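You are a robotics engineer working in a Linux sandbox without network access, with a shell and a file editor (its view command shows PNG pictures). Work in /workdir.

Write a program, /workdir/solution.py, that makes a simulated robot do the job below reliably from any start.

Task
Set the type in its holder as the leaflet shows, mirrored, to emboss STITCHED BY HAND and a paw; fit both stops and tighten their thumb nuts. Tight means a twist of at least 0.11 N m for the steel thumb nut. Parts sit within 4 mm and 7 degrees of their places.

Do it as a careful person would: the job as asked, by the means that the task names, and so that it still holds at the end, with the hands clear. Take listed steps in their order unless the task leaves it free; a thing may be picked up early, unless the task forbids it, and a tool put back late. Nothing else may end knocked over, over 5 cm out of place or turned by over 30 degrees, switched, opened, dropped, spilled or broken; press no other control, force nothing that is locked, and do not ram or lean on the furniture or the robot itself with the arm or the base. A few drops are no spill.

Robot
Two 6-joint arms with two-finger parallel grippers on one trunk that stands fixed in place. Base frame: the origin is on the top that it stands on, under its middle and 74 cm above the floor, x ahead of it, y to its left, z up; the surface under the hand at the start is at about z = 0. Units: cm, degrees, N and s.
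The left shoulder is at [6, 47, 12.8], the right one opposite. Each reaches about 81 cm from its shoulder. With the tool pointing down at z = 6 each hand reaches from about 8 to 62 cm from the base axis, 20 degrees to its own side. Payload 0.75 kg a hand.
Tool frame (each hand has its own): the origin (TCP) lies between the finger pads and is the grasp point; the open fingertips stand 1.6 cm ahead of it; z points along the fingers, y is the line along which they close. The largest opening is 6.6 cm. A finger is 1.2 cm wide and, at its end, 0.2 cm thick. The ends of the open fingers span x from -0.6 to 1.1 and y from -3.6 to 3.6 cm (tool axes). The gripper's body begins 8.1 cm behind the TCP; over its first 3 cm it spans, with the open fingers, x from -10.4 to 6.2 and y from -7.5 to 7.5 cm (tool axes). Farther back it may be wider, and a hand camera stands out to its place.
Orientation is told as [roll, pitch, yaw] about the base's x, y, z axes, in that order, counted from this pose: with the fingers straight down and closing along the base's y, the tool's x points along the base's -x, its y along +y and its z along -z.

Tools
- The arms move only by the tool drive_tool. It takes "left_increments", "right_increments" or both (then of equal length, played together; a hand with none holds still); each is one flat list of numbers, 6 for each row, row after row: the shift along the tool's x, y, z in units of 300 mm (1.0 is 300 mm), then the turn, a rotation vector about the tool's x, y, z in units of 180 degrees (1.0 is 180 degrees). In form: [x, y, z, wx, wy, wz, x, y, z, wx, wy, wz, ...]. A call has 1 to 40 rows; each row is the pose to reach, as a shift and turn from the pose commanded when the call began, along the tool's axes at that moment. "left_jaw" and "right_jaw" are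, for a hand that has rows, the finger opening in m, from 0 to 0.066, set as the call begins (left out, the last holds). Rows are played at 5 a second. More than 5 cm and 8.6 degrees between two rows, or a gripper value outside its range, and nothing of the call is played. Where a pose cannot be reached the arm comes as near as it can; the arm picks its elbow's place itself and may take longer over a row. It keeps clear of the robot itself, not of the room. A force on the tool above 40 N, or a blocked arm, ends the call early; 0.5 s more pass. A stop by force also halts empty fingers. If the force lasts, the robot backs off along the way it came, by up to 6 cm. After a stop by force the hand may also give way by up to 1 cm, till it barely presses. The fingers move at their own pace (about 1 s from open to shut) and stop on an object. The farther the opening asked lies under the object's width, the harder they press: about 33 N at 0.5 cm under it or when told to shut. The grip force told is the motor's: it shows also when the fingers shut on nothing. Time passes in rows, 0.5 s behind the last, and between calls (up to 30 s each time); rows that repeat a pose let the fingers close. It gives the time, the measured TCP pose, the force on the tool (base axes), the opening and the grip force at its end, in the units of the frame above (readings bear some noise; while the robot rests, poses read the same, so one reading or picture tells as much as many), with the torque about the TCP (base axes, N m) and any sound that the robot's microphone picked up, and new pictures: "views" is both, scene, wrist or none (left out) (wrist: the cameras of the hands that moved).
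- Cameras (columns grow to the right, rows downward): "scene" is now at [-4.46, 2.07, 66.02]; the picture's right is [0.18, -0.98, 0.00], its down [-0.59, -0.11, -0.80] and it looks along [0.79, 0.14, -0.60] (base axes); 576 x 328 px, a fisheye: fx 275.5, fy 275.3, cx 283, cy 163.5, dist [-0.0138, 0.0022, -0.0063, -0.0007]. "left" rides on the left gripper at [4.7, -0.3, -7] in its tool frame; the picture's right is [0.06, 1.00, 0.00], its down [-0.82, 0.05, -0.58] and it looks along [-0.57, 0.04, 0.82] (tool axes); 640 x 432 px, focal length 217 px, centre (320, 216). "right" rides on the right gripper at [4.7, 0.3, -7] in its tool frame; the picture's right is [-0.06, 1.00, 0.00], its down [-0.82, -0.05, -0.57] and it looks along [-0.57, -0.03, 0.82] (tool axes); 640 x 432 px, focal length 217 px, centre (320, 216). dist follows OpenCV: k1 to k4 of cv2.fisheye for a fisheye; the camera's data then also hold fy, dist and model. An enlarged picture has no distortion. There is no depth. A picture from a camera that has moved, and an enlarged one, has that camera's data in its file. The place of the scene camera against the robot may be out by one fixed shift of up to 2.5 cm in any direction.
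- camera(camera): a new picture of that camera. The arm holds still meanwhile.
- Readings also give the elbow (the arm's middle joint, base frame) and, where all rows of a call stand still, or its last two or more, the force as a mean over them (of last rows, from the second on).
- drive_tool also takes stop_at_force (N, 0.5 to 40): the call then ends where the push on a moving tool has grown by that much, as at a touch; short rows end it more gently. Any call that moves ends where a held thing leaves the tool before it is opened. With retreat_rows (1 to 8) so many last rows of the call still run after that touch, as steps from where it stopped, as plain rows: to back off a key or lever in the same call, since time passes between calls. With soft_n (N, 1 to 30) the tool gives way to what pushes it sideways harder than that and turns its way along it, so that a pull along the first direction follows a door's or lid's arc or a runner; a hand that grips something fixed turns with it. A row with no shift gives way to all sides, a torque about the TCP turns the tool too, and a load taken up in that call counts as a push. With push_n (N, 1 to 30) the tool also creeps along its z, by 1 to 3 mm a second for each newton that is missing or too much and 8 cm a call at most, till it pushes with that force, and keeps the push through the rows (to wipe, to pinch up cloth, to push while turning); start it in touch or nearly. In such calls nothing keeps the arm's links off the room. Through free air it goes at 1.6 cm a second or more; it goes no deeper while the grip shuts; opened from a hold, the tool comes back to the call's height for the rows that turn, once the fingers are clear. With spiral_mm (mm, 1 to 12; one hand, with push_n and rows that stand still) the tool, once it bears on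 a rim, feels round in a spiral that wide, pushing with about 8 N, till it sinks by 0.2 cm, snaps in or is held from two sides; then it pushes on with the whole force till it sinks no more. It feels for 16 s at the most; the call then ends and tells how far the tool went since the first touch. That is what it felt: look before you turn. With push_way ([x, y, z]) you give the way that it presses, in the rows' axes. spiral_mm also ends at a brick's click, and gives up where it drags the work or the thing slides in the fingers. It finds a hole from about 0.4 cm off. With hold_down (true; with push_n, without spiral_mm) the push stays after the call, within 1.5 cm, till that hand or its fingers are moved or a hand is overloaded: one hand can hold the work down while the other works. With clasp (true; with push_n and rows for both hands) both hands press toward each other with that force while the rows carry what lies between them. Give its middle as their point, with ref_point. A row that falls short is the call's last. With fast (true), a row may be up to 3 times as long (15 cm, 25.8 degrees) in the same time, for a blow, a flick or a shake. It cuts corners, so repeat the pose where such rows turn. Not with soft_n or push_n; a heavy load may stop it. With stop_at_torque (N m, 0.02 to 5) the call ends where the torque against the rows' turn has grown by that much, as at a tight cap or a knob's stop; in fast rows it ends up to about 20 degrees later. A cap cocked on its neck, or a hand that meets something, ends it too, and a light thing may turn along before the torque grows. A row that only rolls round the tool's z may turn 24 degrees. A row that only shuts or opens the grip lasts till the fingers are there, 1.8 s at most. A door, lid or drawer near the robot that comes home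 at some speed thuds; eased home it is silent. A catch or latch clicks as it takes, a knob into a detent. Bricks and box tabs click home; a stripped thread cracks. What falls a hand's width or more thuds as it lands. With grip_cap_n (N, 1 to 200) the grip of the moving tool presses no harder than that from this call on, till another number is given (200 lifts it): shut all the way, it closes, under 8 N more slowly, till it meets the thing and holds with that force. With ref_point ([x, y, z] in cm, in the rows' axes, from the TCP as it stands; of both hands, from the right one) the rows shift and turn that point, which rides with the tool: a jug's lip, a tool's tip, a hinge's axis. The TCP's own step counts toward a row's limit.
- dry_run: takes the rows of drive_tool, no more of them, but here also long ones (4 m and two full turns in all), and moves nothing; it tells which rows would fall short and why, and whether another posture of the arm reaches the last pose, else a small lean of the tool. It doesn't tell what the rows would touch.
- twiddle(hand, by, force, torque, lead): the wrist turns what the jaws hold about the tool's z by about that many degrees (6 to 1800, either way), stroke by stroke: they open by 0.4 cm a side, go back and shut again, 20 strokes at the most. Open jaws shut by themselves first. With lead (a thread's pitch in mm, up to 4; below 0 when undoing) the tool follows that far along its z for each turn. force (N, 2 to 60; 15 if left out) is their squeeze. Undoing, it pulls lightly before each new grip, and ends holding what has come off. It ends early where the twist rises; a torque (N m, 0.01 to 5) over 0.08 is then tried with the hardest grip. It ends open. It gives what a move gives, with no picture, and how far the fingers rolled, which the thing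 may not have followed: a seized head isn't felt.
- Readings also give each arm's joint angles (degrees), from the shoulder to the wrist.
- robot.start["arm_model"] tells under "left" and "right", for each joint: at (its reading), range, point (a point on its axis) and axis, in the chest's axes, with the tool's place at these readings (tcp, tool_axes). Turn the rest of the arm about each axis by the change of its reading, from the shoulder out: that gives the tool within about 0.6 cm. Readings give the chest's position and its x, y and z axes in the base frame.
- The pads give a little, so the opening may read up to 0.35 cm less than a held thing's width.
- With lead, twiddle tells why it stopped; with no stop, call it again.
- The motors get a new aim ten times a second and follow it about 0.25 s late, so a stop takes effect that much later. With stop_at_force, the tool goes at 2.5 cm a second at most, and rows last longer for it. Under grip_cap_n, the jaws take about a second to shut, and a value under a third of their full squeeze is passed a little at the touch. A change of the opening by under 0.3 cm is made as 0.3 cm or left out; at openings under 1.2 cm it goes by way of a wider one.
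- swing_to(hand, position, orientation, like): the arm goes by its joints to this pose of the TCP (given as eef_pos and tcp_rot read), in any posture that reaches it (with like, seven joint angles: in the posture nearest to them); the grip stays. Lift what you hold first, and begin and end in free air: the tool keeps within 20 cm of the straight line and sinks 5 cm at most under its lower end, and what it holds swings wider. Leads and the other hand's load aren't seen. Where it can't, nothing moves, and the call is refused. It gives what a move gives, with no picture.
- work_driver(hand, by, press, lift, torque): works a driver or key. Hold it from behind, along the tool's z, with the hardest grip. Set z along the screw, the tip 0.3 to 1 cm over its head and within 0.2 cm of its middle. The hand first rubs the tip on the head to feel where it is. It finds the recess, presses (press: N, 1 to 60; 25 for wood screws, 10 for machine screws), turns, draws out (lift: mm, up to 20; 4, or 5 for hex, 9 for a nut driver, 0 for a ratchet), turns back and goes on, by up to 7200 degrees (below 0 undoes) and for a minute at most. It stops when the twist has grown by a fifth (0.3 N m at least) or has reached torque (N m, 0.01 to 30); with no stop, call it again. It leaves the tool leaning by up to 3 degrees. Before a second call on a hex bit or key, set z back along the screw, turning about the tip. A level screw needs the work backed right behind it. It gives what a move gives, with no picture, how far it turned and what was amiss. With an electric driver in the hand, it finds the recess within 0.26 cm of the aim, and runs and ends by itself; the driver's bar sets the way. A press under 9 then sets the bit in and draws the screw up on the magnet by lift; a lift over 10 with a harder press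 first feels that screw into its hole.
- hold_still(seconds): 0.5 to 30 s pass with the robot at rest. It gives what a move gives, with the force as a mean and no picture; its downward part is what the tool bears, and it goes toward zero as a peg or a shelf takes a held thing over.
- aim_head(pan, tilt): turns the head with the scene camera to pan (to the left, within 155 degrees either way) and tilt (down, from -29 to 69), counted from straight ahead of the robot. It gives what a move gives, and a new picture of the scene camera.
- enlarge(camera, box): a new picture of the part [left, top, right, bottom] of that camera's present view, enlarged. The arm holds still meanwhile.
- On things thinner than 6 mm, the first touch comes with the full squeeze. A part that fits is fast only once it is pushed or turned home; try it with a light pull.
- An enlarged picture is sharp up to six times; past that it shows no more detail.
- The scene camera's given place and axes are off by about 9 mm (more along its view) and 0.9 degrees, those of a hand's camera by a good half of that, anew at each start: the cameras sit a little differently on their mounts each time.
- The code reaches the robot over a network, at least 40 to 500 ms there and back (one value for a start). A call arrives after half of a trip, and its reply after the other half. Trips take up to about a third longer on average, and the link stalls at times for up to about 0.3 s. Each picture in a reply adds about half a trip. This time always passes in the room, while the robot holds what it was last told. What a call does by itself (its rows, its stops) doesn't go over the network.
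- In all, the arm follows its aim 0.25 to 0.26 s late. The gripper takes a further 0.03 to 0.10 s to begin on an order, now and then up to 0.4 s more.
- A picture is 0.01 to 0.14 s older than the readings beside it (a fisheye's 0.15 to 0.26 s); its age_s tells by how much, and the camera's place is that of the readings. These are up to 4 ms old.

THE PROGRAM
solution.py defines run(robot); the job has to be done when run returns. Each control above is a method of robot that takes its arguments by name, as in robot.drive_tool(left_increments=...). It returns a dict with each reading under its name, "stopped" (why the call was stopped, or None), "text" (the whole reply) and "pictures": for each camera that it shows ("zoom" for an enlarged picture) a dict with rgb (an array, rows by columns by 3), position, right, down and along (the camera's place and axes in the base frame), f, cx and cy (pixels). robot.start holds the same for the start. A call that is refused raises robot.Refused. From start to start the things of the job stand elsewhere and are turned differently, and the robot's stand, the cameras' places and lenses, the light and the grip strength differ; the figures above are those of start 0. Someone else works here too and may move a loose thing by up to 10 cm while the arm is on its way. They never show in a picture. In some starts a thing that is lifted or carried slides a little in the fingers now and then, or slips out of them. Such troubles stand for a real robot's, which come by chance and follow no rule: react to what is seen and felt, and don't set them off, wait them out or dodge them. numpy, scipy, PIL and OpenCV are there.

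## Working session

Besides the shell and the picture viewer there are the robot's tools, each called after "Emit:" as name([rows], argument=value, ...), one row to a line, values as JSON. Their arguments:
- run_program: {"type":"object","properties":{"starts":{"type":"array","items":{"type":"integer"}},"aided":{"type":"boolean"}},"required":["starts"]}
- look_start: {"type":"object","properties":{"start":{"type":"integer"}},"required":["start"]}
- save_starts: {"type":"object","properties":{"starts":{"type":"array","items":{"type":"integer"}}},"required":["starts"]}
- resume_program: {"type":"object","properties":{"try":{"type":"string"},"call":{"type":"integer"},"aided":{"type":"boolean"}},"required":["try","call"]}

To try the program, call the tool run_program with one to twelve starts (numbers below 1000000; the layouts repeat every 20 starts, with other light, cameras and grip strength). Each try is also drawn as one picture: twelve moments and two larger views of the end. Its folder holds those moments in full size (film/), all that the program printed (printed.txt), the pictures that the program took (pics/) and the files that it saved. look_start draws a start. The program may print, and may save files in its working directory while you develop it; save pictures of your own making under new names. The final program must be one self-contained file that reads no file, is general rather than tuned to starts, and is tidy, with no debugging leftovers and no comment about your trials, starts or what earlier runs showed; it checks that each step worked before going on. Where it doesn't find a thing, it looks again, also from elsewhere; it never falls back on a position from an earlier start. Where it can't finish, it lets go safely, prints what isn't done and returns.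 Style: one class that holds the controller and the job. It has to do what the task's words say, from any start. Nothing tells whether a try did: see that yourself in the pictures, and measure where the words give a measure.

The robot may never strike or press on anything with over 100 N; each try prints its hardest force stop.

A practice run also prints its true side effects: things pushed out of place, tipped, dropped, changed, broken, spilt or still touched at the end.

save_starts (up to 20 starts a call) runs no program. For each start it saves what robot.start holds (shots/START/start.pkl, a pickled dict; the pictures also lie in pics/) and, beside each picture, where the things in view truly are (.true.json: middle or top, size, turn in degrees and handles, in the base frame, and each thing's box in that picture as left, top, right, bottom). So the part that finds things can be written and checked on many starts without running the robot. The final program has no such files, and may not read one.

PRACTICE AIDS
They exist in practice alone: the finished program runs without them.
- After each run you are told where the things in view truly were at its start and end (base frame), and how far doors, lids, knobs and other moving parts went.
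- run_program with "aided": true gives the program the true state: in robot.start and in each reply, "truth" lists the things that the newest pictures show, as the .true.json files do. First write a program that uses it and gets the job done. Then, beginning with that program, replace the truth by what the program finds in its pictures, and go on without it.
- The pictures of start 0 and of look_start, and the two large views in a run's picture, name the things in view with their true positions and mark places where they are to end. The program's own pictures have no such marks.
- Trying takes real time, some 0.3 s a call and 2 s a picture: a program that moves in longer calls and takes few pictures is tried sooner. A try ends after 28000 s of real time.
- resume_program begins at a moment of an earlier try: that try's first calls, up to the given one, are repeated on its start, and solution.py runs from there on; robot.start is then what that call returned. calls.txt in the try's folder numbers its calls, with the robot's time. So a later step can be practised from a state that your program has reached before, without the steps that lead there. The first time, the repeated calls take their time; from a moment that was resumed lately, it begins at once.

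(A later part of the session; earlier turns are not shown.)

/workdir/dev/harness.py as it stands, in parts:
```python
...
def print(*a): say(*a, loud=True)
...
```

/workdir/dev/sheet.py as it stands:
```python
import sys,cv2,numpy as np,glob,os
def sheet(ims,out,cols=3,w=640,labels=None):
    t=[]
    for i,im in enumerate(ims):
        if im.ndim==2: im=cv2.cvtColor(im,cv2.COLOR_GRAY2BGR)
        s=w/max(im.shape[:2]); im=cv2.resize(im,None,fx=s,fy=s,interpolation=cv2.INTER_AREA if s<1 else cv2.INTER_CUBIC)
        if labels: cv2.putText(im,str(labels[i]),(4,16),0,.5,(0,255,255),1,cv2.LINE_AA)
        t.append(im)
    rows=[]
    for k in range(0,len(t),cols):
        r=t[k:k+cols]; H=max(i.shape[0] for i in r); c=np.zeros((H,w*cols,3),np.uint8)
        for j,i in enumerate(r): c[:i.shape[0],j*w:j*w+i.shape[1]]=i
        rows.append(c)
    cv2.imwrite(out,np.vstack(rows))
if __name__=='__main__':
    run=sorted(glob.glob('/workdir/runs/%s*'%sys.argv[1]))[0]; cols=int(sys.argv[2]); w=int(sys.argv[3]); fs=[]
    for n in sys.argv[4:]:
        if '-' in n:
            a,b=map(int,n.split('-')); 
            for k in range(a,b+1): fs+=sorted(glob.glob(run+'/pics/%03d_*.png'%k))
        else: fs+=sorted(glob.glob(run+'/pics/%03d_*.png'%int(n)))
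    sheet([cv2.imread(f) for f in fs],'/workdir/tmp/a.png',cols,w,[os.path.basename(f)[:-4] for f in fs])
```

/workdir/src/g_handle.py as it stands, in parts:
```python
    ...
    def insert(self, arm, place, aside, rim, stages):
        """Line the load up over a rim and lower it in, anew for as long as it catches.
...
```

Emit:
run_program(starts=[1021,1028,1012,1013,1014,1015,1016,1017,1018,1019,1020,1022])

```text
start 1021: the program ran to its end; ended at 1698 s after 1582 calls; force stops 0; side effects: none; picture: runs/027_start1021/film.png
truly, at the start (base frame, cm): type holder middle [34.5, 7.9, 1.4], turned -177.0 degrees; letter s block middle [42.8, -25.6, 2.0], turned -51.0 degrees; letter t block middle [30.2, 35.2, 2.0], turned -87.0 degrees; letter i block middle [42.9, -17.3, 2.0], turned 84.0 degrees; letter t block middle [31.5, 44.0, 0.8], turned -17.0 degrees; letter c block middle [36.2, 36.7, 2.0], turned -153.0 degrees; letter h block middle [47.3, -38.5, 0.8], turned 7.0 degrees; letter e block middle [27.7, 29.8, 2.0], turned 107.0 degrees; letter d block middle [29.2, -36.9, 2.0], turned -6.0 degrees; letter b block middle [31.4, -9.5, 0.7], turned -166.0 degrees; letter y block middle [34.2, 18.0, 2.0], turned 146.0 degrees; space block middle [47.5, 35.5, 0.4], turned -130.0 degrees; letter h block middle [32.6, -31.7, 2.0], turned 62.0 degrees; letter a block middle [30.1, -19.4, 2.0], turned -165.0 degrees; letter n block middle [27.1, 17.7, 2.0], turned 124.0 degrees; letter d block middle [26.0, -15.2, 2.0], turned -16.0 degrees
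truly, at the end (base frame, cm): type holder middle [33.9, 8.8, 1.4], turned -172.0 degrees; letter s block middle [26.8, 5.6, 2.0], turned -172.0 degrees; letter e block middle [35.4, 6.8, 2.0], turned -172.0 degrees; letter d block middle [36.9, 7.0, 2.0], turned -172.0 degrees; letter b block middle [26.2, 10.0, 2.0], turned -172.0 degrees; letter n block middle [33.1, 10.9, 2.0], turned -172.0 degrees; letter d block middle [34.7, 11.1, 2.0], turned -172.0 degrees; paw block middle [36.3, 11.3, 2.0], turned -172.0 degrees; blue line stop middle [40.1, 7.5, 1.3], turned -173.0 degrees; blue line stop middle [39.5, 11.8, 1.3], turned -172.0 degrees; steel thumb nut middle [41.3, 7.6, 2.3], turned 32.0 degrees; steel thumb nut middle [40.7, 12.0, 2.3], turned -75.0 degrees; first type board middle [32.5, 29.5, 0.4], turned -90.0 degrees; second type board middle [32.8, -24.3, 0.4], turned -88.0 degrees
The type is set and both nuts are tight.

start 1028: the program ran to its end; ended at 1940 s after 1853 calls; force stops 0; side effects: none; picture: runs/027_start1028/film.png
truly, at the start (base frame, cm): type holder middle [34.8, 5.6, 1.4], turned -4.0 degrees; letter s block middle [40.4, -32.4, 2.0], turned 12.0 degrees; letter t block middle [41.2, 30.9, 2.0], turned -176.0 degrees; letter i block middle [33.4, -13.2, 0.5], turned -97.0 degrees; letter t block middle [40.4, 37.7, 2.0], turned 150.0 degrees; letter c block middle [34.5, 26.8, 2.0], turned -79.0 degrees; letter h block middle [28.3, -38.8, 2.0], turned 180.0 degrees; letter e block middle [26.1, 16.9, 2.0], turned -29.0 degrees; letter d block middle [36.8, -34.7, 2.0], turned -40.0 degrees; letter b block middle [29.5, -14.6, 0.7], turned 70.0 degrees; letter y block middle [38.9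, 25.1, 2.0], turned 71.0 degrees; space block middle [29.6, 19.7, 1.7], turned 145.0 degrees; letter h block middle [49.0, -29.7, 1.0], turned -75.0 degrees; letter a block middle [43.7, -39.3, 2.0], turned -89.0 degrees; letter n block middle [29.9, 23.4, 2.0], turned -77.0 degrees; letter d block middle [39.7, -21.9, 2.0], turned -169.0 degrees
truly, at the end (base frame, cm): type holder middle [34.6, 6.2, 1.4], turned -7.0 degrees; letter s block middle [42.3, 7.4, 2.0], turned -7.0 degrees; letter t block middle [38.3, 7.9, 2.0], turned -7.0 degrees; letter i block middle [39.5, 7.7, 2.0], turned -7.0 degrees; letter t block middle [40.8, 7.6, 2.0], turned -7.0 degrees; letter c block middle [36.8, 8.1, 2.0], turned -7.0 degrees; letter h block middle [35.2, 8.3, 2.0], turned -7.0 degrees; letter e block middle [33.7, 8.5, 2.0], turned -7.0 degrees; letter d block middle [33.2, 4.1, 2.0], turned -7.0 degrees; letter b block middle [41.8, 3.0, 2.0], turned -7.0 degrees; letter y block middle [40.3, 3.2, 2.0], turned -7.0 degrees; space block middle [39.2, 3.3, 1.7], turned -7.0 degrees; letter h block middle [38.0, 3.5, 2.0], turned -7.0 degrees; letter a block middle [36.4, 3.7, 2.0], turned -7.0 degrees; letter n block middle [34.8, 4.0, 2.0], turned 173.0 degrees; letter d block middle [32.2, 8.7, 2.0], turned -8.0 degrees
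Setback: stopped in row 4 (right hand): the held thing left the tool; the commanded pose is now the measured one
Setback: the nut does not catch on its stud
The type is set and both nuts are tight.

start 1012: the program ran to its end; ended at 1657 s after 1534 calls; force stops 0; side effects: none; picture: runs/027_start1012/film.png
truly, at the start (base frame, cm): type holder middle [32.5, -2.0, 1.4], turned -90.0 degrees; letter s block middle [26.2, -25.1, 2.0], turned 2.0 degrees; letter t block middle [49.3, 29.6, 1.0], turned -76.0 degrees; letter i block middle [43.4, -31.6, 2.0], turned -129.0 degrees; letter t block middle [32.5, 35.1, 2.0], turned -1.0 degrees; letter c block middle [32.1, 30.9, 2.0], turned -114.0 degrees; letter h block middle [33.7, -18.5, 2.0], turned -48.0 degrees; letter e block middle [30.4, 18.9, 2.0], turned -45.0 degrees; letter d block middle [32.0, -35.6, 2.0], turned -136.0 degrees; letter b block middle [46.5, -36.5, 1.0], turned -104.0 degrees; letter y block middle [47.2, 18.0, 0.8], turned 91.0 degrees; space block middle [44.0, 12.8, 1.7], turned -80.0 degrees; letter h block middle [41.9, -24.2, 2.0], turned -161.0 degrees; letter a block middle [38.0, -41.2, 2.0], turned -54.0 degrees; letter n block middle [30.1, 23.5, 2.0], turned 73.0 degrees; letter d block middle [40.2, -21.0, 2.0], turned 100.0 degrees
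truly, at the end (base frame, cm): type holder middle [32.3, -1.7, 1.4], turned -89.0 degrees; letter s block middle [34.7, -9.1, 2.0], turned -89.0 degrees; letter t block middle [34.5, -5.1, 2.0], turned -89.0 degrees; letter i block middle [34.6, -6.4, 2.0], turned -89.0 degrees; letter t block middle [34.6, -7.6, 2.0], turned -89.0 degrees; letter c block middle [34.6, -3.6, 2.0], turned -89.0 degrees; letter h block middle [34.5, -2.0, 2.0], turned -89.0 degrees; letter e block middle [34.5, -0.5, 2.0], turned -89.0 degrees; letter d block middle [30.1, -0.6, 2.0], turned -89.0 degrees; letter b block middle [30.2, -9.3, 2.0], turned -89.0 degrees; letter y block middle [30.2, -7.8, 2.0], turned -89.0 degrees; space block middle [30.2, -6.7, 1.7], turned 91.0 degrees; letter h block middle [30.2, -5.5, 2.0], turned -89.0 degrees; letter a block middle [30.2, -3.9, 2.0], turned -89.0 degrees; letter n block middle [30.2, -2.3, 2.0], turned 91.0 degrees; letter d block middle [34.5, 1.0, 2.0], turned -89.0 degrees
The type is set and both nuts are tight.

start 1013: the program ran to its end; ended at 1341 s after 1356 calls; force stops 0; side effects: none; picture: runs/027_start1013/film.png
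truly, at the start (base frame, cm): type holder middle [31.2, -4.1, 1.4], turned -139.0 degrees; letter s block middle [44.1, -36.1, 0.8], turned 178.0 degrees; letter t block middle [27.4, 39.0, 0.8], turned 93.0 degrees; letter i block middle [34.0, -41.7, 2.0], turned -39.0 degrees; letter t block middle [32.2, 36.8, 2.0], turned -153.0 degrees; letter c block middle [39.1, 24.5, 2.0], turned -13.0 degrees; letter h block middle [38.3, -28.5, 2.0], turned 170.0 degrees; letter e block middle [45.5, 19.3, 2.0], turned -149.0 degrees; letter d block middle [39.2, -39.3, 2.0], turned 145.0 degrees; letter b block middle [43.0, -30.4, 2.0], turned 159.0 degrees; letter y block middle [43.1, 13.3, 2.0], turned -128.0 degrees; space block middle [29.1, 33.0, 1.7], turned -91.0 degrees; letter h block middle [28.9, -17.7, 2.0], turned 47.0 degrees; letter a block middle [27.5, -30.5, 2.0], turned 47.0 degrees; letter n block middle [34.5, 17.2, 2.0], turned 64.0 degrees; letter d block middle [47.0, -36.0, 1.2], turned -176.0 degrees
truly, at the end (base frame, cm): type holder middle [31.0, -3.9, 1.4], turned -138.0 degrees; letter s block middle [26.9, -10.5, 2.0], turned -138.0 degrees; letter t block middle [29.9, -7.8, 2.0], turned -138.0 degrees; letter i block middle [28.9, -8.7, 2.0], turned 42.0 degrees; letter t block middle [28.0, -9.5, 2.0], turned -138.0 degrees; letter c block middle [31.0, -6.8, 2.0], turned -138.0 degrees; letter h block middle [26.7, -4.7, 2.0], turned -138.0 degrees; letter e block middle [33.4, -4.8, 2.0], turned -138.0 degrees; letter d block middle [30.4, -1.6, 2.0], turned -138.0 degrees; letter b block middle [23.9, -7.3, 2.0], turned -139.0 degrees; letter y block middle [25.0, -6.3, 2.0], turned -139.0 degrees; space block middle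 [25.9, -5.6, 1.7], turned -138.0 degrees; letter h block middle [32.2, -5.8, 2.0], turned -138.0 degrees; letter a block middle [27.9, -3.7, 2.0], turned -138.0 degrees; letter n block middle [29.1, -2.6, 2.0], turned 42.0 degrees; letter d block middle [34.5, -3.8, 2.0], turned -138.0 degrees
The type is set and both nuts are tight.

start 1014: the program ran to its end; ended at 1843 s after 1572 calls; force stops 0; side effects: none; picture: runs/027_start1014/film.png
truly, at the start (base frame, cm): type holder middle [32.5, -2.0, 1.4], turned -90.0 degrees; letter s block middle [28.1, -38.7, 2.0], turned 54.0 degrees; letter t block middle [39.2, 36.1, 2.0], turned -174.0 degrees; letter i block middle [31.0, -28.9, 2.0], turned 145.0 degrees; letter t block middle [40.2, 9.0, 0.8], turned -88.0 degrees; letter c block middle [40.7, 21.6, 2.0], turned 151.0 degrees; letter h block middle [47.3, -26.0, 1.5], turned -128.0 degrees; letter e block middle [34.0, 37.5, 1.2], turned 86.0 degrees; letter d block middle [43.3, -39.6, 2.0], turned -164.0 degrees; letter b block middle [39.9, -13.4, 0.7], turned 3.0 degrees; letter y block middle [25.9, 25.8, 2.0], turned -127.0 degrees; space block middle [38.2, 28.9, 1.7], turned -112.0 degrees; letter h block middle [47.4, -34.9, 1.0], turned -98.0 degrees; letter a block middle [31.7, -21.8, 2.0], turned -1.0 degrees; letter n block middle [44.9, 13.0, 2.0], turned 86.0 degrees; letter d block middle [36.0, -25.4, 2.0], turned -115.0 degrees
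truly, at the end (base frame, cm): type holder middle [32.4, -2.0, 1.4], turned -90.0 degrees; letter s block middle [34.6, -9.4, 2.0], turned -90.0 degrees; letter t block middle [34.6, -7.9, 2.0], turned -90.0 degrees; letter i block middle [34.6, -6.7, 2.0], turned 90.0 degrees; letter t block middle [34.6, -5.4, 2.0], turned -90.0 degrees; letter c block middle [34.6, -3.9, 2.0], turned -90.0 degrees; letter h block middle [34.6, -2.3, 2.0], turned -90.0 degrees; letter e block middle [34.6, -0.8, 2.0], turned -90.0 degrees; letter d block middle [34.6, 0.7, 2.0], turned -90.0 degrees; letter b block middle [30.2, -9.5, 2.0], turned -90.0 degrees; letter y block middle [30.2, -8.0, 2.0], turned -90.0 degrees; space block middle [30.2, -6.9, 1.7], turned 90.0 degrees; letter h block middle [30.2, -5.7, 2.0], turned -90.0 degrees; letter a block middle [30.2, -4.1, 2.0], turned -90.0 degrees; letter n block middle [30.2, -2.5, 2.0], turned 90.0 degrees; letter d block middle [30.2, -0.9, 2.0], turned -90.0 degrees
Setback: the stop does not go into its place
The type is set and both nuts are tight.

start 1015: the program ran to its end; ended at 2084 s after 1438 calls; force stops 0; side effects: none; picture: runs/027_start1015/film.png
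truly, at the start (base frame, cm): type holder middle [32.7, -4.2, 1.4], turned 176.0 degrees; letter s block middle [29.6, -38.6, 2.0], turned -93.0 degrees; letter t block middle [45.0, 29.2, 2.0], turned -167.0 degrees; letter i block middle [39.4, -42.6, 0.5], turned 89.0 degrees; letter t block middle [34.5, 12.6, 2.0], turned 29.0 degrees; letter c block middle [34.3, 33.9, 2.0], turned -20.0 degrees; letter h block middle [29.4, -30.1, 2.0], turned -28.0 degrees; letter e block middle [40.7, 19.9, 2.0], turned -145.0 degrees; letter d block middle [46.1, -16.1, 0.8], turned 92.0 degrees; letter b block middle [40.6, -34.3, 2.0], turned 11.0 degrees; letter y block middle [34.7, 22.8, 2.0], turned -138.0 degrees; space block middle [44.4, 17.7, 1.7], turned 149.0 degrees; letter h block middle [43.4, -42.2, 0.8], turned 175.0 degrees; letter a block middle [30.3, -21.2, 2.0], turned 46.0 degrees; letter n block middle [43.1, 36.5, 2.0], turned 2.0 degrees; letter d block middle [36.2, -34.9, 2.0], turned 96.0 degrees
truly, at the end (base frame, cm): type holder middle [32.2, -5.1, 1.4], turned 171.0 degrees; letter s block middle [24.5, -6.1, 2.0], turned 171.0 degrees; letter t block middle [26.0, -6.4, 2.0], turned 171.0 degrees; letter i block middle [27.2, -6.6, 2.0], turned -9.0 degrees; letter t block middle [28.5, -6.8, 2.0], turned 171.0 degrees; letter c block middle [30.0, -7.0, 2.0], turned 171.0 degrees; letter h block middle [31.6, -7.2, 2.0], turned 171.0 degrees; letter e block middle [33.1, -7.5, 2.0], turned 171.0 degrees; letter d block middle [33.6, -3.1, 2.0], turned 171.0 degrees; letter b block middle [25.1, -1.8, 2.0], turned 171.0 degrees; letter y block middle [26.6, -2.0, 2.0], turned 171.0 degrees; space block middle [27.7, -2.1, 1.7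], turned -9.0 degrees; letter h block middle [28.9, -2.3, 2.0], turned 171.0 degrees; letter a block middle [30.5, -2.6, 2.0], turned 171.0 degrees; letter n block middle [32.1, -2.9, 2.0], turned -9.0 degrees; letter d block middle [34.6, -7.7, 2.0], turned 171.0 degrees
The type is set and both nuts are tight.

start 1016: the program ran to its end; ended at 1702 s after 1604 calls; force stops 0; side effects: none; picture: runs/027_start1016/film.png
truly, at the start (base frame, cm): type holder middle [35.0, -5.3, 1.4], turned 167.0 degrees; letter s block middle [26.2, -24.8, 2.0], turned 169.0 degrees; letter t block middle [47.1, 10.8, 0.8], turned 86.0 degrees; letter i block middle [32.9, -32.7, 2.0], turned 94.0 degrees; letter t block middle [30.2, 17.9, 2.0], turned -111.0 degrees; letter c block middle [45.3, 20.0, 2.0], turned 67.0 degrees; letter h block middle [26.9, -43.9, 1.0], turned 2.0 degrees; letter e block middle [31.7, 13.6, 2.0], turned 4.0 degrees; letter d block middle [44.2, -26.2, 2.0], turned -167.0 degrees; letter b block middle [30.7, -39.0, 2.0], turned -82.0 degrees; letter y block middle [31.8, 29.9, 2.0], turned 16.0 degrees; space block middle [41.6, 37.3, 0.9], turned -94.0 degrees; letter h block middle [35.9, -39.4, 2.0], turned -56.0 degrees; letter a block middle [41.7, -39.3, 2.0], turned 60.0 degrees; letter n block middle [36.1, 30.0, 2.0], turned 43.0 degrees; letter d block middle [40.2, -25.8, 2.0], turned 24.0 degrees
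truly, at the end (base frame, cm): type holder middle [34.2, -6.6, 1.4], turned 159.0 degrees; letter s block middle [26.5, -6.1, 2.0], turned 159.0 degrees; letter t block middle [30.2, -7.5, 2.0], turned 159.0 degrees; letter i block middle [29.0, -7.0, 2.0], turned 159.0 degrees; letter t block middle [27.9, -6.6, 2.0], turned 159.0 degrees; letter c block middle [31.6, -8.0, 2.0], turned 159.0 degrees; letter h block middle [31.5, -3.3, 2.0], turned 159.0 degrees; letter e block middle [34.5, -9.1, 2.0], turned 159.0 degrees; letter d block middle [36.0, -5.0, 2.0], turned 159.0 degrees; letter b block middle [28.0, -1.9, 2.0], turned 159.0 degrees; letter y block middle [29.4, -2.4, 2.0], turned 159.0 degrees; space block middle [30.4, -2.8, 1.7], turned 159.0 degrees; letter h block middle [33.1, -8.6, 2.0], turned 159.0 degrees; letter a block middle [33.1, -3.8, 2.0], turned 159.0 degrees; letter n block middle [34.5, -4.4, 2.0], turned -21.0 degrees; letter d block middle [35.9, -9.7, 2.0], turned 159.0 degrees
Setback: stopped in row 3 (left hand): the held thing left the tool; the commanded pose is now the measured one
Setback: stopped in row 3 (right hand): the held thing left the tool; the commanded pose is now the measured one
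Setback: the E is not where it was
Setback: stopped in row 3 (right hand): the held thing left the tool; the commanded pose is now the measured one
The type is set and both nuts are tight.

start 1017: the program ran to its end; ended at 1821 s after 1416 calls; force stops 0; side effects: none; picture: runs/027_start1017/film.png
truly, at the start (base frame, cm): type holder middle [35.3, -3.7, 1.4], turned 35.0 degrees; letter s block middle [41.8, -36.0, 2.0], turned -12.0 degrees; letter t block middle [26.6, 28.3, 2.0], turned 59.0 degrees; letter i block middle [30.2, -24.5, 2.0], turned -110.0 degrees; letter t block middle [30.0, 36.5, 2.0], turned 34.0 degrees; letter c block middle [33.4, 39.8, 1.0], turned -179.0 degrees; letter h block middle [28.7, -18.5, 2.0], turned 177.0 degrees; letter e block middle [30.9, 22.1, 2.0], turned -120.0 degrees; letter d block middle [41.3, -40.2, 2.0], turned 121.0 degrees; letter b block middle [45.8, -34.0, 2.0], turned -102.0 degrees; letter y block middle [45.9, 22.2, 2.0], turned -67.0 degrees; space block middle [40.2, 26.1, 1.7], turned -85.0 degrees; letter h block middle [31.2, -43.7, 1.0], turned 169.0 degrees; letter a block middle [32.3, -28.1, 2.0], turned 8.0 degrees; letter n block middle [34.2, 10.2, 0.8], turned 161.0 degrees; letter d block middle [42.3, -21.6, 2.0], turned -148.0 degrees
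truly, at the end (base frame, cm): type holder middle [34.0, -4.9, 1.4], turned 32.0 degrees; letter s block middle [39.2, 0.9, 2.0], turned 32.0 degrees; letter t block middle [37.9, 0.1, 2.0], turned 32.0 degrees; letter i block middle [36.8, -0.5, 2.0], turned 32.0 degrees; letter t block middle [35.8, -1.2, 2.0], turned 32.0 degrees; letter c block middle [34.5, -2.0, 2.0], turned 32.0 degrees; letter h block middle [33.1, -2.8, 2.0], turned 32.0 degrees; letter e block middle [31.8, -3.6, 2.0], turned 32.0 degrees; letter d block middle [30.5, -4.4, 2.0], turned 31.0 degrees; letter b block middle [41.5, -2.8, 2.0], turned 32.0 degrees; letter y block middle [40.3, -3.6, 2.0], turned 32.0 degrees; space block middle [39.3, -4.2, 1.7], turned -148.0 degrees; letter h block middle [38.3, -4.8, 2.0], turned 32.0 degrees; letter a block middle [36.9, -5.6, 2.0], turned 32.0 degrees; letter n block middle [35.6, -6.5, 2.0], turned -148.0 degrees; letter d block middle [34.2, -7.3, 2.0], turned 32.0 degrees
The type is set and both nuts are tight.

start 1018: the program ran to its end; ended at 2238 s after 1855 calls; force stops 0; side effects: none; picture: runs/027_start1018/film.png
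truly, at the start (base frame, cm): type holder middle [37.0, -0.7, 1.4], turned 176.0 degrees; letter s block middle [26.3, -27.6, 2.0], turned -96.0 degrees; letter t block middle [42.4, 12.3, 2.0], turned -177.0 degrees; letter i block middle [46.0, -28.5, 0.5], turned 35.0 degrees; letter t block middle [28.3, 12.7, 2.0], turned 75.0 degrees; letter c block middle [38.0, 13.4, 2.0], turned 123.0 degrees; letter h block middle [42.4, -24.7, 2.0], turned 126.0 degrees; letter e block middle [35.8, 38.5, 0.7], turned -5.0 degrees; letter d block middle [26.9, -31.4, 2.0], turned 149.0 degrees; letter b block middle [42.3, -37.3, 2.0], turned -178.0 degrees; letter y block middle [48.6, 29.9, 0.8], turned 173.0 degrees; space block middle [45.3, 39.0, 0.4], turned 25.0 degrees; letter h block middle [44.4, -17.8, 2.0], turned 32.0 degrees; letter a block middle [30.6, -23.1, 2.0], turned -43.0 degrees; letter n block middle [31.1, 20.7, 2.0], turned 133.0 degrees; letter d block middle [37.0, -29.4, 2.0], turned -81.0 degrees
truly, at the end (base frame, cm): type holder middle [33.6, -0.9, 1.4], turned -169.0 degrees; letter s block middle [26.7, -4.5, 2.0], turned -169.0 degrees; letter t block middle [28.2, -4.2, 2.0], turned -169.0 degrees; letter i block middle [29.4, -3.9, 2.0], turned 11.0 degrees; letter t block middle [30.6, -3.7, 2.0], turned -169.0 degrees; letter c block middle [32.2, -3.4, 2.0], turned -169.0 degrees; letter h block middle [29.6, 0.6, 2.0], turned -169.0 degrees; letter e block middle [35.2, -2.8, 2.0], turned -169.0 degrees; letter d block middle [36.7, -2.5, 2.0], turned -169.0 degrees; letter b block middle [25.8, -0.1, 2.0], turned -169.0 degrees; letter y block middle [27.3, 0.2, 2.0], turned -169.0 degrees; space block middle [28.4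, 0.4, 1.7], turned -169.0 degrees; letter h block middle [33.7, -3.1, 2.0], turned -169.0 degrees; letter a block middle [31.2, 0.9, 2.0], turned -168.0 degrees; letter n block middle [32.8, 1.2, 2.0], turned -169.0 degrees; letter d block middle [34.3, 1.5, 2.0], turned -169.0 degrees
Setback: stopped in row 4 (right hand): the held thing left the tool; the commanded pose is now the measured one
Setback: stopped in row 3 (left hand): the held thing left the tool; the commanded pose is now the measured one
Setback: stopped in row 4 (right hand): the held thing left the tool; the commanded pose is now the measured one
Setback: stopped in row 3 (left hand): the held thing left the tool; the commanded pose is now the measured one
Setback: the H is not to be seen in the fingers
Setback: stopped in row 6 (left hand): the held thing left the tool; the commanded pose is now the measured one
Setback: stopped in row 3 (left hand): the held thing left the tool; the commanded pose is now the measured one
Setback: the fingers did not close on the nut
The type is set and both nuts are tight.

start 1019: the program ran to its end; ended at 2275 s after 1808 calls; force stops 0; side effects: none; picture: runs/027_start1019/film.png
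truly, at the start (base frame, cm): type holder middle [29.4, 0.4, 1.4], turned 10.0 degrees; letter s block middle [31.1, -16.3, 2.0], turned 139.0 degrees; letter t block middle [44.9, 33.0, 2.0], turned 53.0 degrees; letter i block middle [44.7, -30.9, 2.0], turned 89.0 degrees; letter t block middle [45.3, 39.7, 1.0], turned -2.0 degrees; letter c block middle [45.5, 17.0, 2.0], turned 100.0 degrees; letter h block middle [44.5, -36.8, 2.0], turned -120.0 degrees; letter e block middle [35.1, 35.5, 2.0], turned -91.0 degrees; letter d block middle [37.4, -21.7, 2.0], turned 100.0 degrees; letter b block middle [32.2, -21.8, 2.0], turned -112.0 degrees; letter y block middle [33.6, 16.5, 2.0], turned 6.0 degrees; space block middle [45.9, 28.0, 1.7], turned -62.0 degrees; letter h block middle [42.3, -27.8, 2.0], turned -177.0 degrees; letter a block middle [30.3, -37.7, 2.0], turned 67.0 degrees; letter n block middle [29.3, 19.3, 2.0], turned -163.0 degrees; letter d block middle [31.0, -30.6, 2.0], turned 57.0 degrees
truly, at the end (base frame, cm): type holder middle [29.3, 0.6, 1.4], turned 8.0 degrees; letter s block middle [36.4, 3.7, 2.0], turned 8.0 degrees; letter t block middle [34.9, 3.6, 2.0], turned 8.0 degrees; letter i block middle [33.6, 3.5, 2.0], turned -172.0 degrees; letter t block middle [32.4, 3.2, 2.0], turned 8.0 degrees; letter c block middle [30.9, 3.1, 2.0], turned 8.0 degrees; letter h block middle [33.2, -1.0, 2.0], turned 8.0 degrees; letter e block middle [27.8, 2.6, 2.0], turned 8.0 degrees; letter d block middle [28.5, -1.7, 2.0], turned 8.0 degrees; letter b block middle [37.0, -0.6, 2.0], turned 8.0 degrees; letter y block middle [35.6, -0.8, 2.0], turned 8.0 degrees; space block middle [34.4, -0.9, 1.7], turned -172.0 degrees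; letter h block middle [29.3, 2.8, 2.0], turned 8.0 degrees; letter a block middle [31.6, -1.3, 2.0], turned 8.0 degrees; letter n block middle [30.1, -1.5, 2.0], turned -172.0 degrees; letter d block middle [26.3, 2.5, 2.0], turned 8.0 degrees
Setback: stopped in row 3 (left hand): the held thing left the tool; the commanded pose is now the measured one
Setback: stopped in row 3 (right hand): the held thing left the tool; the commanded pose is now the measured one
Setback: the space is not to be seen in the fingers
Setback: the space is not to be seen in the fingers
Setback: stopped in row 3 (left hand): the held thing left the tool; the commanded pose is now the measured one
Setback: stopped in row 3 (left hand): the held thing left the tool; the commanded pose is now the measured one
Setback: stopped in row 8 (left hand): the held thing left the tool; the commanded pose is now the measured one
The type is set and both nuts are tight.

start 1020: the program ran to its end; ended at 1386 s after 1415 calls; force stops 0; side effects: none; picture: runs/027_start1020/film.png
truly, at the start (base frame, cm): type holder middle [29.8, -0.7, 1.4], turned 101.0 degrees; letter s block middle [34.5, -14.0, 0.8], turned 178.0 degrees; letter t block middle [39.0, 25.1, 2.0], turned 68.0 degrees; letter i block middle [28.7, -15.3, 1.2], turned 133.0 degrees; letter t block middle [38.8, 13.9, 2.0], turned 48.0 degrees; letter c block middle [44.7, 26.2, 2.0], turned 18.0 degrees; letter h block middle [42.8, -44.1, 0.8], turned 165.0 degrees; letter e block middle [30.1, 26.6, 2.0], turned -56.0 degrees; letter d block middle [46.7, -31.2, 1.0], turned -76.0 degrees; letter b block middle [29.9, -31.6, 2.0], turned 157.0 degrees; letter y block middle [29.7, 32.1,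 2.0], turned -15.0 degrees; letter h block middle [36.2, -33.0, 2.0], turned 8.0 degrees; letter a block middle [42.9, -37.0, 2.0], turned 82.0 degrees; letter n block middle [27.9, 18.6, 2.0], turned -162.0 degrees; letter d block middle [47.0, -26.6, 1.0], turned 99.0 degrees; paw block middle [45.1, 14.6, 2.0], turned 129.0 degrees
truly, at the end (base frame, cm): type holder middle [29.5, -1.1, 1.4], turned 99.0 degrees; letter s block middle [26.2, 6.0, 2.0], turned 99.0 degrees; letter t block middle [26.9, 2.0, 2.0], turned 99.0 degrees; letter i block middle [26.6, 3.3, 2.0], turned 99.0 degrees; letter t block middle [26.5, 4.5, 2.0], turned 99.0 degrees; letter c block middle [27.1, 0.5, 2.0], turned 99.0 degrees; letter h block middle [31.2, 2.9, 2.0], turned 99.0 degrees; letter e block middle [27.6, -2.6, 2.0], turned 99.0 degrees; letter d block middle [31.9, -1.8, 2.0], turned 99.0 degrees; letter b block middle [30.6, 6.7, 2.0], turned 99.0 degrees; letter y block middle [30.8, 5.3, 2.0], turned 99.0 degrees; space block middle [31.0, 4.1, 1.7], turned 99.0 degrees; letter h block middle [27.3, -1.1, 2.0], turned 99.0 degrees; letter a block middle [31.4, 1.4, 2.0], turned 99.0 degrees; letter n block middle [31.7, -0.2, 2.0], turned -81.0 degrees; letter d block middle [27.8, -4.0, 2.0], turned 98.0 degrees
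The type is set and both nuts are tight.

start 1022: the program ran to its end; ended at 2089 s after 1395 calls; force stops 0; side effects: none; picture: runs/027_start1022/film.png
truly, at the start (base frame, cm): type holder middle [31.1, 3.1, 1.4], turned 9.0 degrees; letter s block middle [47.0, -20.5, 1.0], turned 77.0 degrees; letter t block middle [48.5, 21.8, 1.0], turned 109.0 degrees; letter i block middle [33.8, -40.8, 2.0], turned -102.0 degrees; letter t block middle [39.2, 25.9, 2.0], turned 42.0 degrees; letter c block middle [30.7, 32.0, 2.0], turned -28.0 degrees; letter h block middle [31.2, -18.0, 2.0], turned 127.0 degrees; letter e block middle [30.6, 15.1, 2.0], turned 98.0 degrees; letter d block middle [43.9, -39.9, 2.0], turned -77.0 degrees; letter b block middle [40.2, -29.2, 2.0], turned -85.0 degrees; letter y block middle [44.5, 27.0, 2.0], turned -55.0 degrees; space block middle [27.2, 25.4, 1.7], turned -93.0 degrees; letter h block middle [44.4, -24.8, 2.0], turned 26.0 degrees; letter a block middle [30.1, -27.1, 2.0], turned 68.0 degrees; letter n block middle [45.0, 11.3, 2.0], turned 98.0 degrees; letter d block middle [36.1, -22.9, 2.0], turned 80.0 degrees
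truly, at the end (base frame, cm): type holder middle [30.9, 3.6, 1.4], turned 5.0 degrees; letter s block middle [38.2, 6.4, 2.0], turned 5.0 degrees; letter t block middle [34.2, 6.1, 2.0], turned 5.0 degrees; letter i block middle [35.4, 6.2, 2.0], turned -175.0 degrees; letter t block middle [36.7, 6.3, 2.0], turned 5.0 degrees; letter c block middle [32.6, 6.0, 2.0], turned 5.0 degrees; letter h block middle [31.0, 5.8, 2.0], turned 5.0 degrees; letter e block middle [29.5, 5.7, 2.0], turned 4.0 degrees; letter d block middle [30.0, 1.3, 2.0], turned 5.0 degrees; letter b block middle [38.6, 2.0, 2.0], turned 5.0 degrees; letter y block middle [37.1, 1.9, 2.0], turned 5.0 degrees; space block middle [36.0, 1.8, 1.7], turned -175.0 degrees; letter h block middle [34.8, 1.8, 2.0], turned 5.0 degrees; letter a block middle [33.2, 1.6, 2.0], turned 5.0 degrees; letter n block middle [31.6, 1.5, 2.0], turned 5.0 degrees; letter d block middle [28.0, 5.6, 2.0], turned 5.0 degrees
The type is set and both nuts are tight.
```

```bash
cd /workdir && cat dev/ends.py && python dev/ends.py 027_ && ls runs/027_start1021 runs/027_start1021/film
cp solution.py tmp/solution_027.py
```

```text
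"""ends.py PREFIX: for each run the whole holder and both nuts from the final review"""
import sys,glob,os,json,cv2,numpy as np
sys.path.insert(0,'/workdir/dev')
from sheet import sheet
ims=[];lab=[]
for d in sorted(glob.glob('/workdir/runs/%s*'%sys.argv[1])):
    fs=sorted(glob.glob(d+'/pics/*.png'),key=lambda f:int(os.path.basename(f).split('_')[0]))
    full=[f for f in fs if 'zoom' not in f][-20:]; zoom=[f for f in fs if 'zoom' in f]
    def gold(f):
        im=cv2.imread(f).astype(int); g=(im[...,2]>120)&(im[...,2]-im[...,0]>70)&(cv2.erode(im.max(2).astype(np.uint8),np.ones((7,7)))<90)
        return g
    best=max(full,key=lambda f:gold(f)[:300].sum()); g=gold(best); g[300:]=0; y,x=np.nonzero(g); cx=int(np.clip(np.median(x),150,490)); cy=int(np.clip(np.median(y)+15,130,300))
    ims+=[cv2.imread(best)[cy-130:cy+130,cx-150:cx+150],cv2.imread(zoom[-1])[26:406,100:540]]; lab+=[d.split('t')[-1]]*2
sheet(ims,'/workdir/tmp/a.png',6,320,lab)
runs/027_start1021:
calls.txt
film
film.png
pics
printed.txt
solution.py

runs/027_start1021/film:
00_0s.png
01_51s.png
02_103s.png
03_172s.png
04_270s.png
05_416s.png
06_568s.png
07_754s.png
08_937s.png
09_1158s.png
10_1425s.png
11_1698s.png
```

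View /workdir/tmp/a.png

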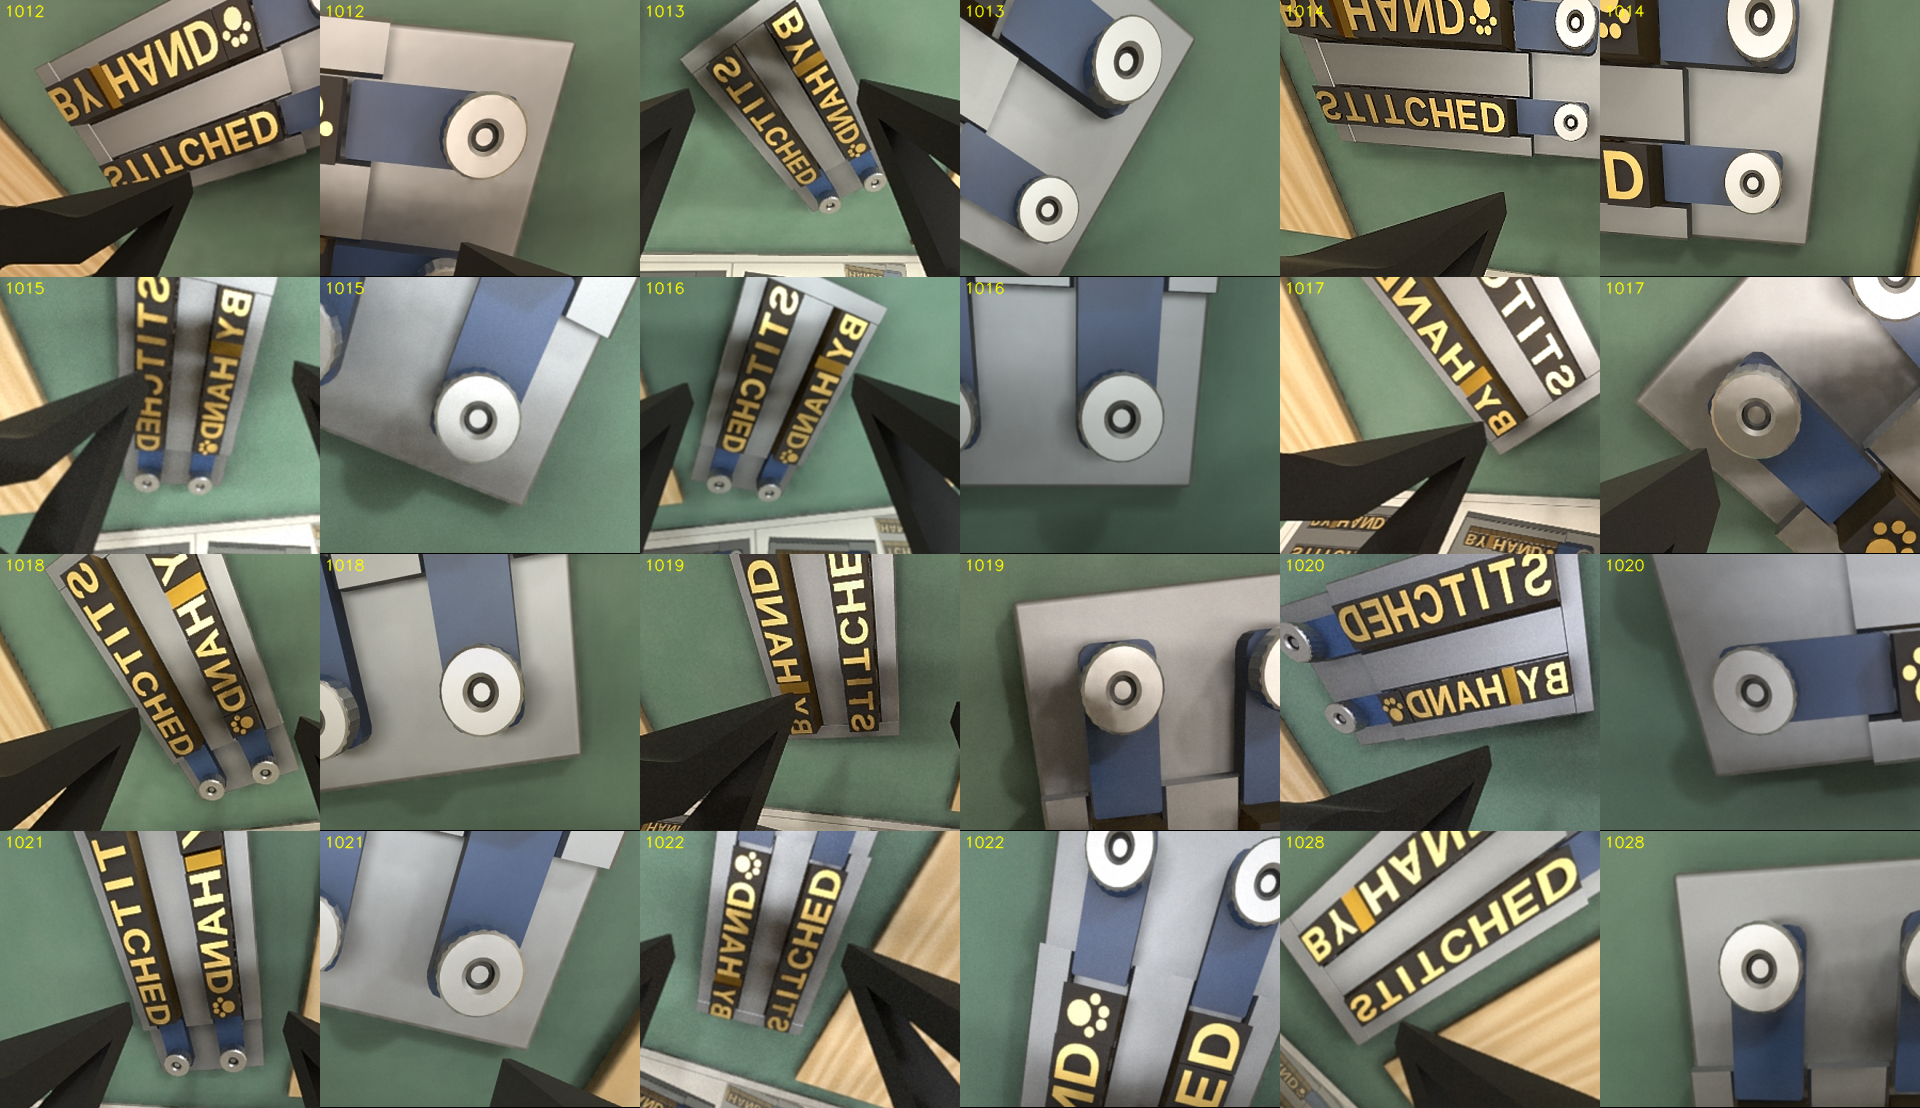

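```bash
cd /workdir && python - <<'E'
import cv2
im=cv2.imread('runs/027_start1028/film.png'); print(im.shape)
print(cv2.imread('runs/027_start1028/film/11_1940s.png').shape if __import__('os').path.exists('runs/027_start1028/film/11_1940s.png') else None)
E
ls runs/027_start1028/film; tail -5 runs/027_start1028/calls.txt | cut -c1-300
```

```text
(1000, 1280, 3)
(400, 640, 3)
00_0s.png
01_52s.png
02_110s.png
03_175s.png
04_285s.png
05_447s.png
06_701s.png
07_869s.png
08_1073s.png
09_1321s.png
10_1625s.png
11_1940s.png
1849 1935.3 s enlarge
1850 1936.8 s drive_tool
1851 1936.8 s camera
1852 1937.0 s enlarge
1853 1939.9 s drive_tool
```

View /workdir/runs/027_start1028/film.png

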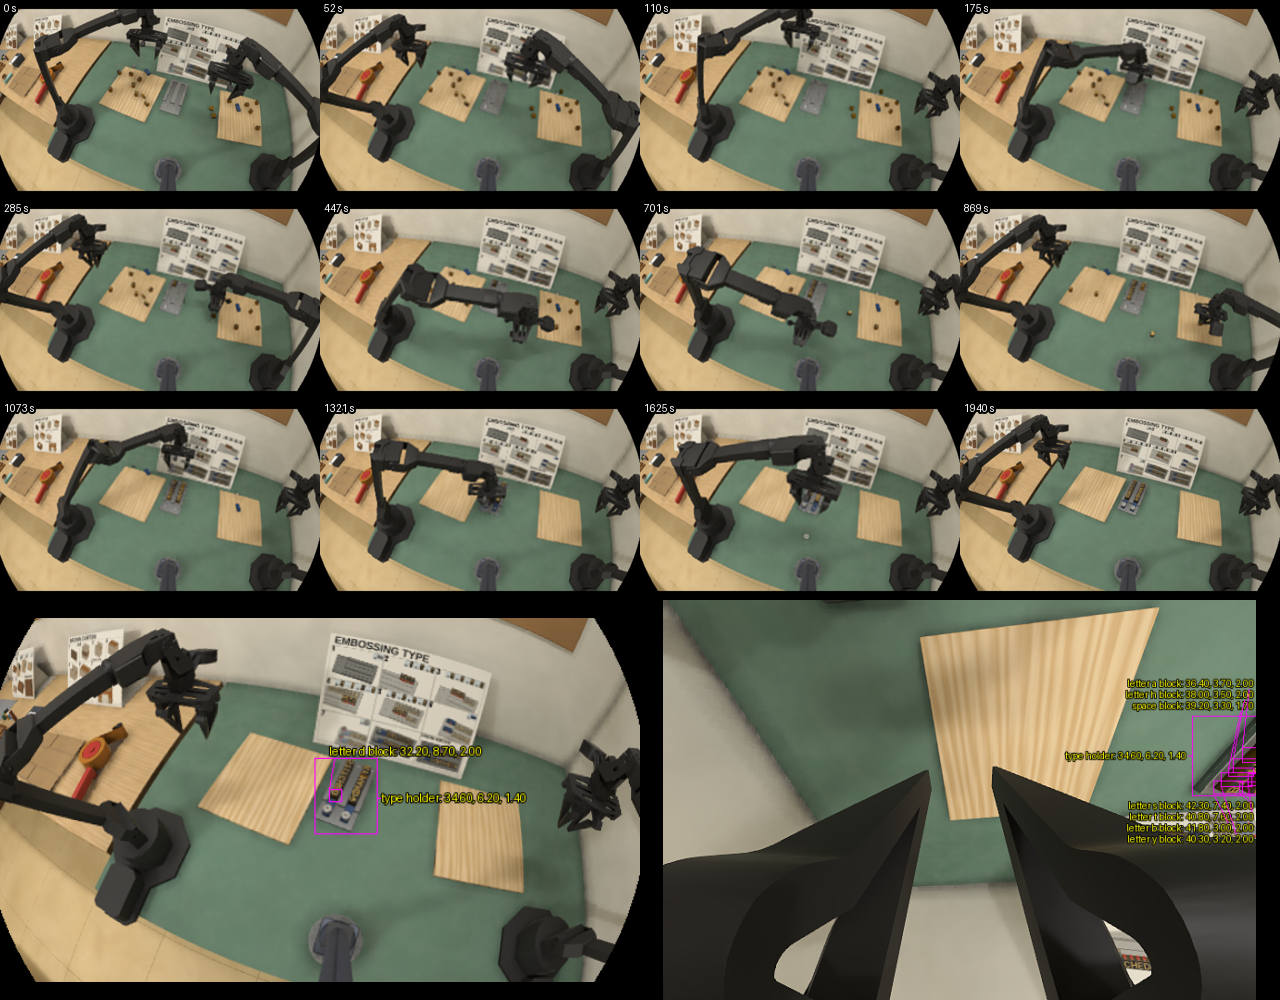

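```bash
cd /workdir && cat > dev/ends2.py <<'E'
"""ends2.py PREFIX: last film frame and the last two close-ups (both nuts) of each run"""
import sys,glob,os,cv2,numpy as np
sys.path.insert(0,'/workdir/dev')
from sheet import sheet
ims=[];lab=[]
for d in sorted(glob.glob('/workdir/runs/%s*'%sys.argv[1])):
    fs=sorted(glob.glob(d+'/pics/*zoom*.png'),key=lambda f:int(os.path.basename(f).split('_')[0]))
    last=cv2.imread(sorted(glob.glob(d+'/film/*.png'))[-1])
    ims+=[last[70:330,170:470]]+[cv2.imread(f)[26:406,100:540] for f in fs[-2:]]; lab+=[d.split('t')[-1]]*3
sheet(ims,'/workdir/tmp/a.png',6,320,lab)
E
python dev/ends2.py 027_
```

```text
(no output)
```

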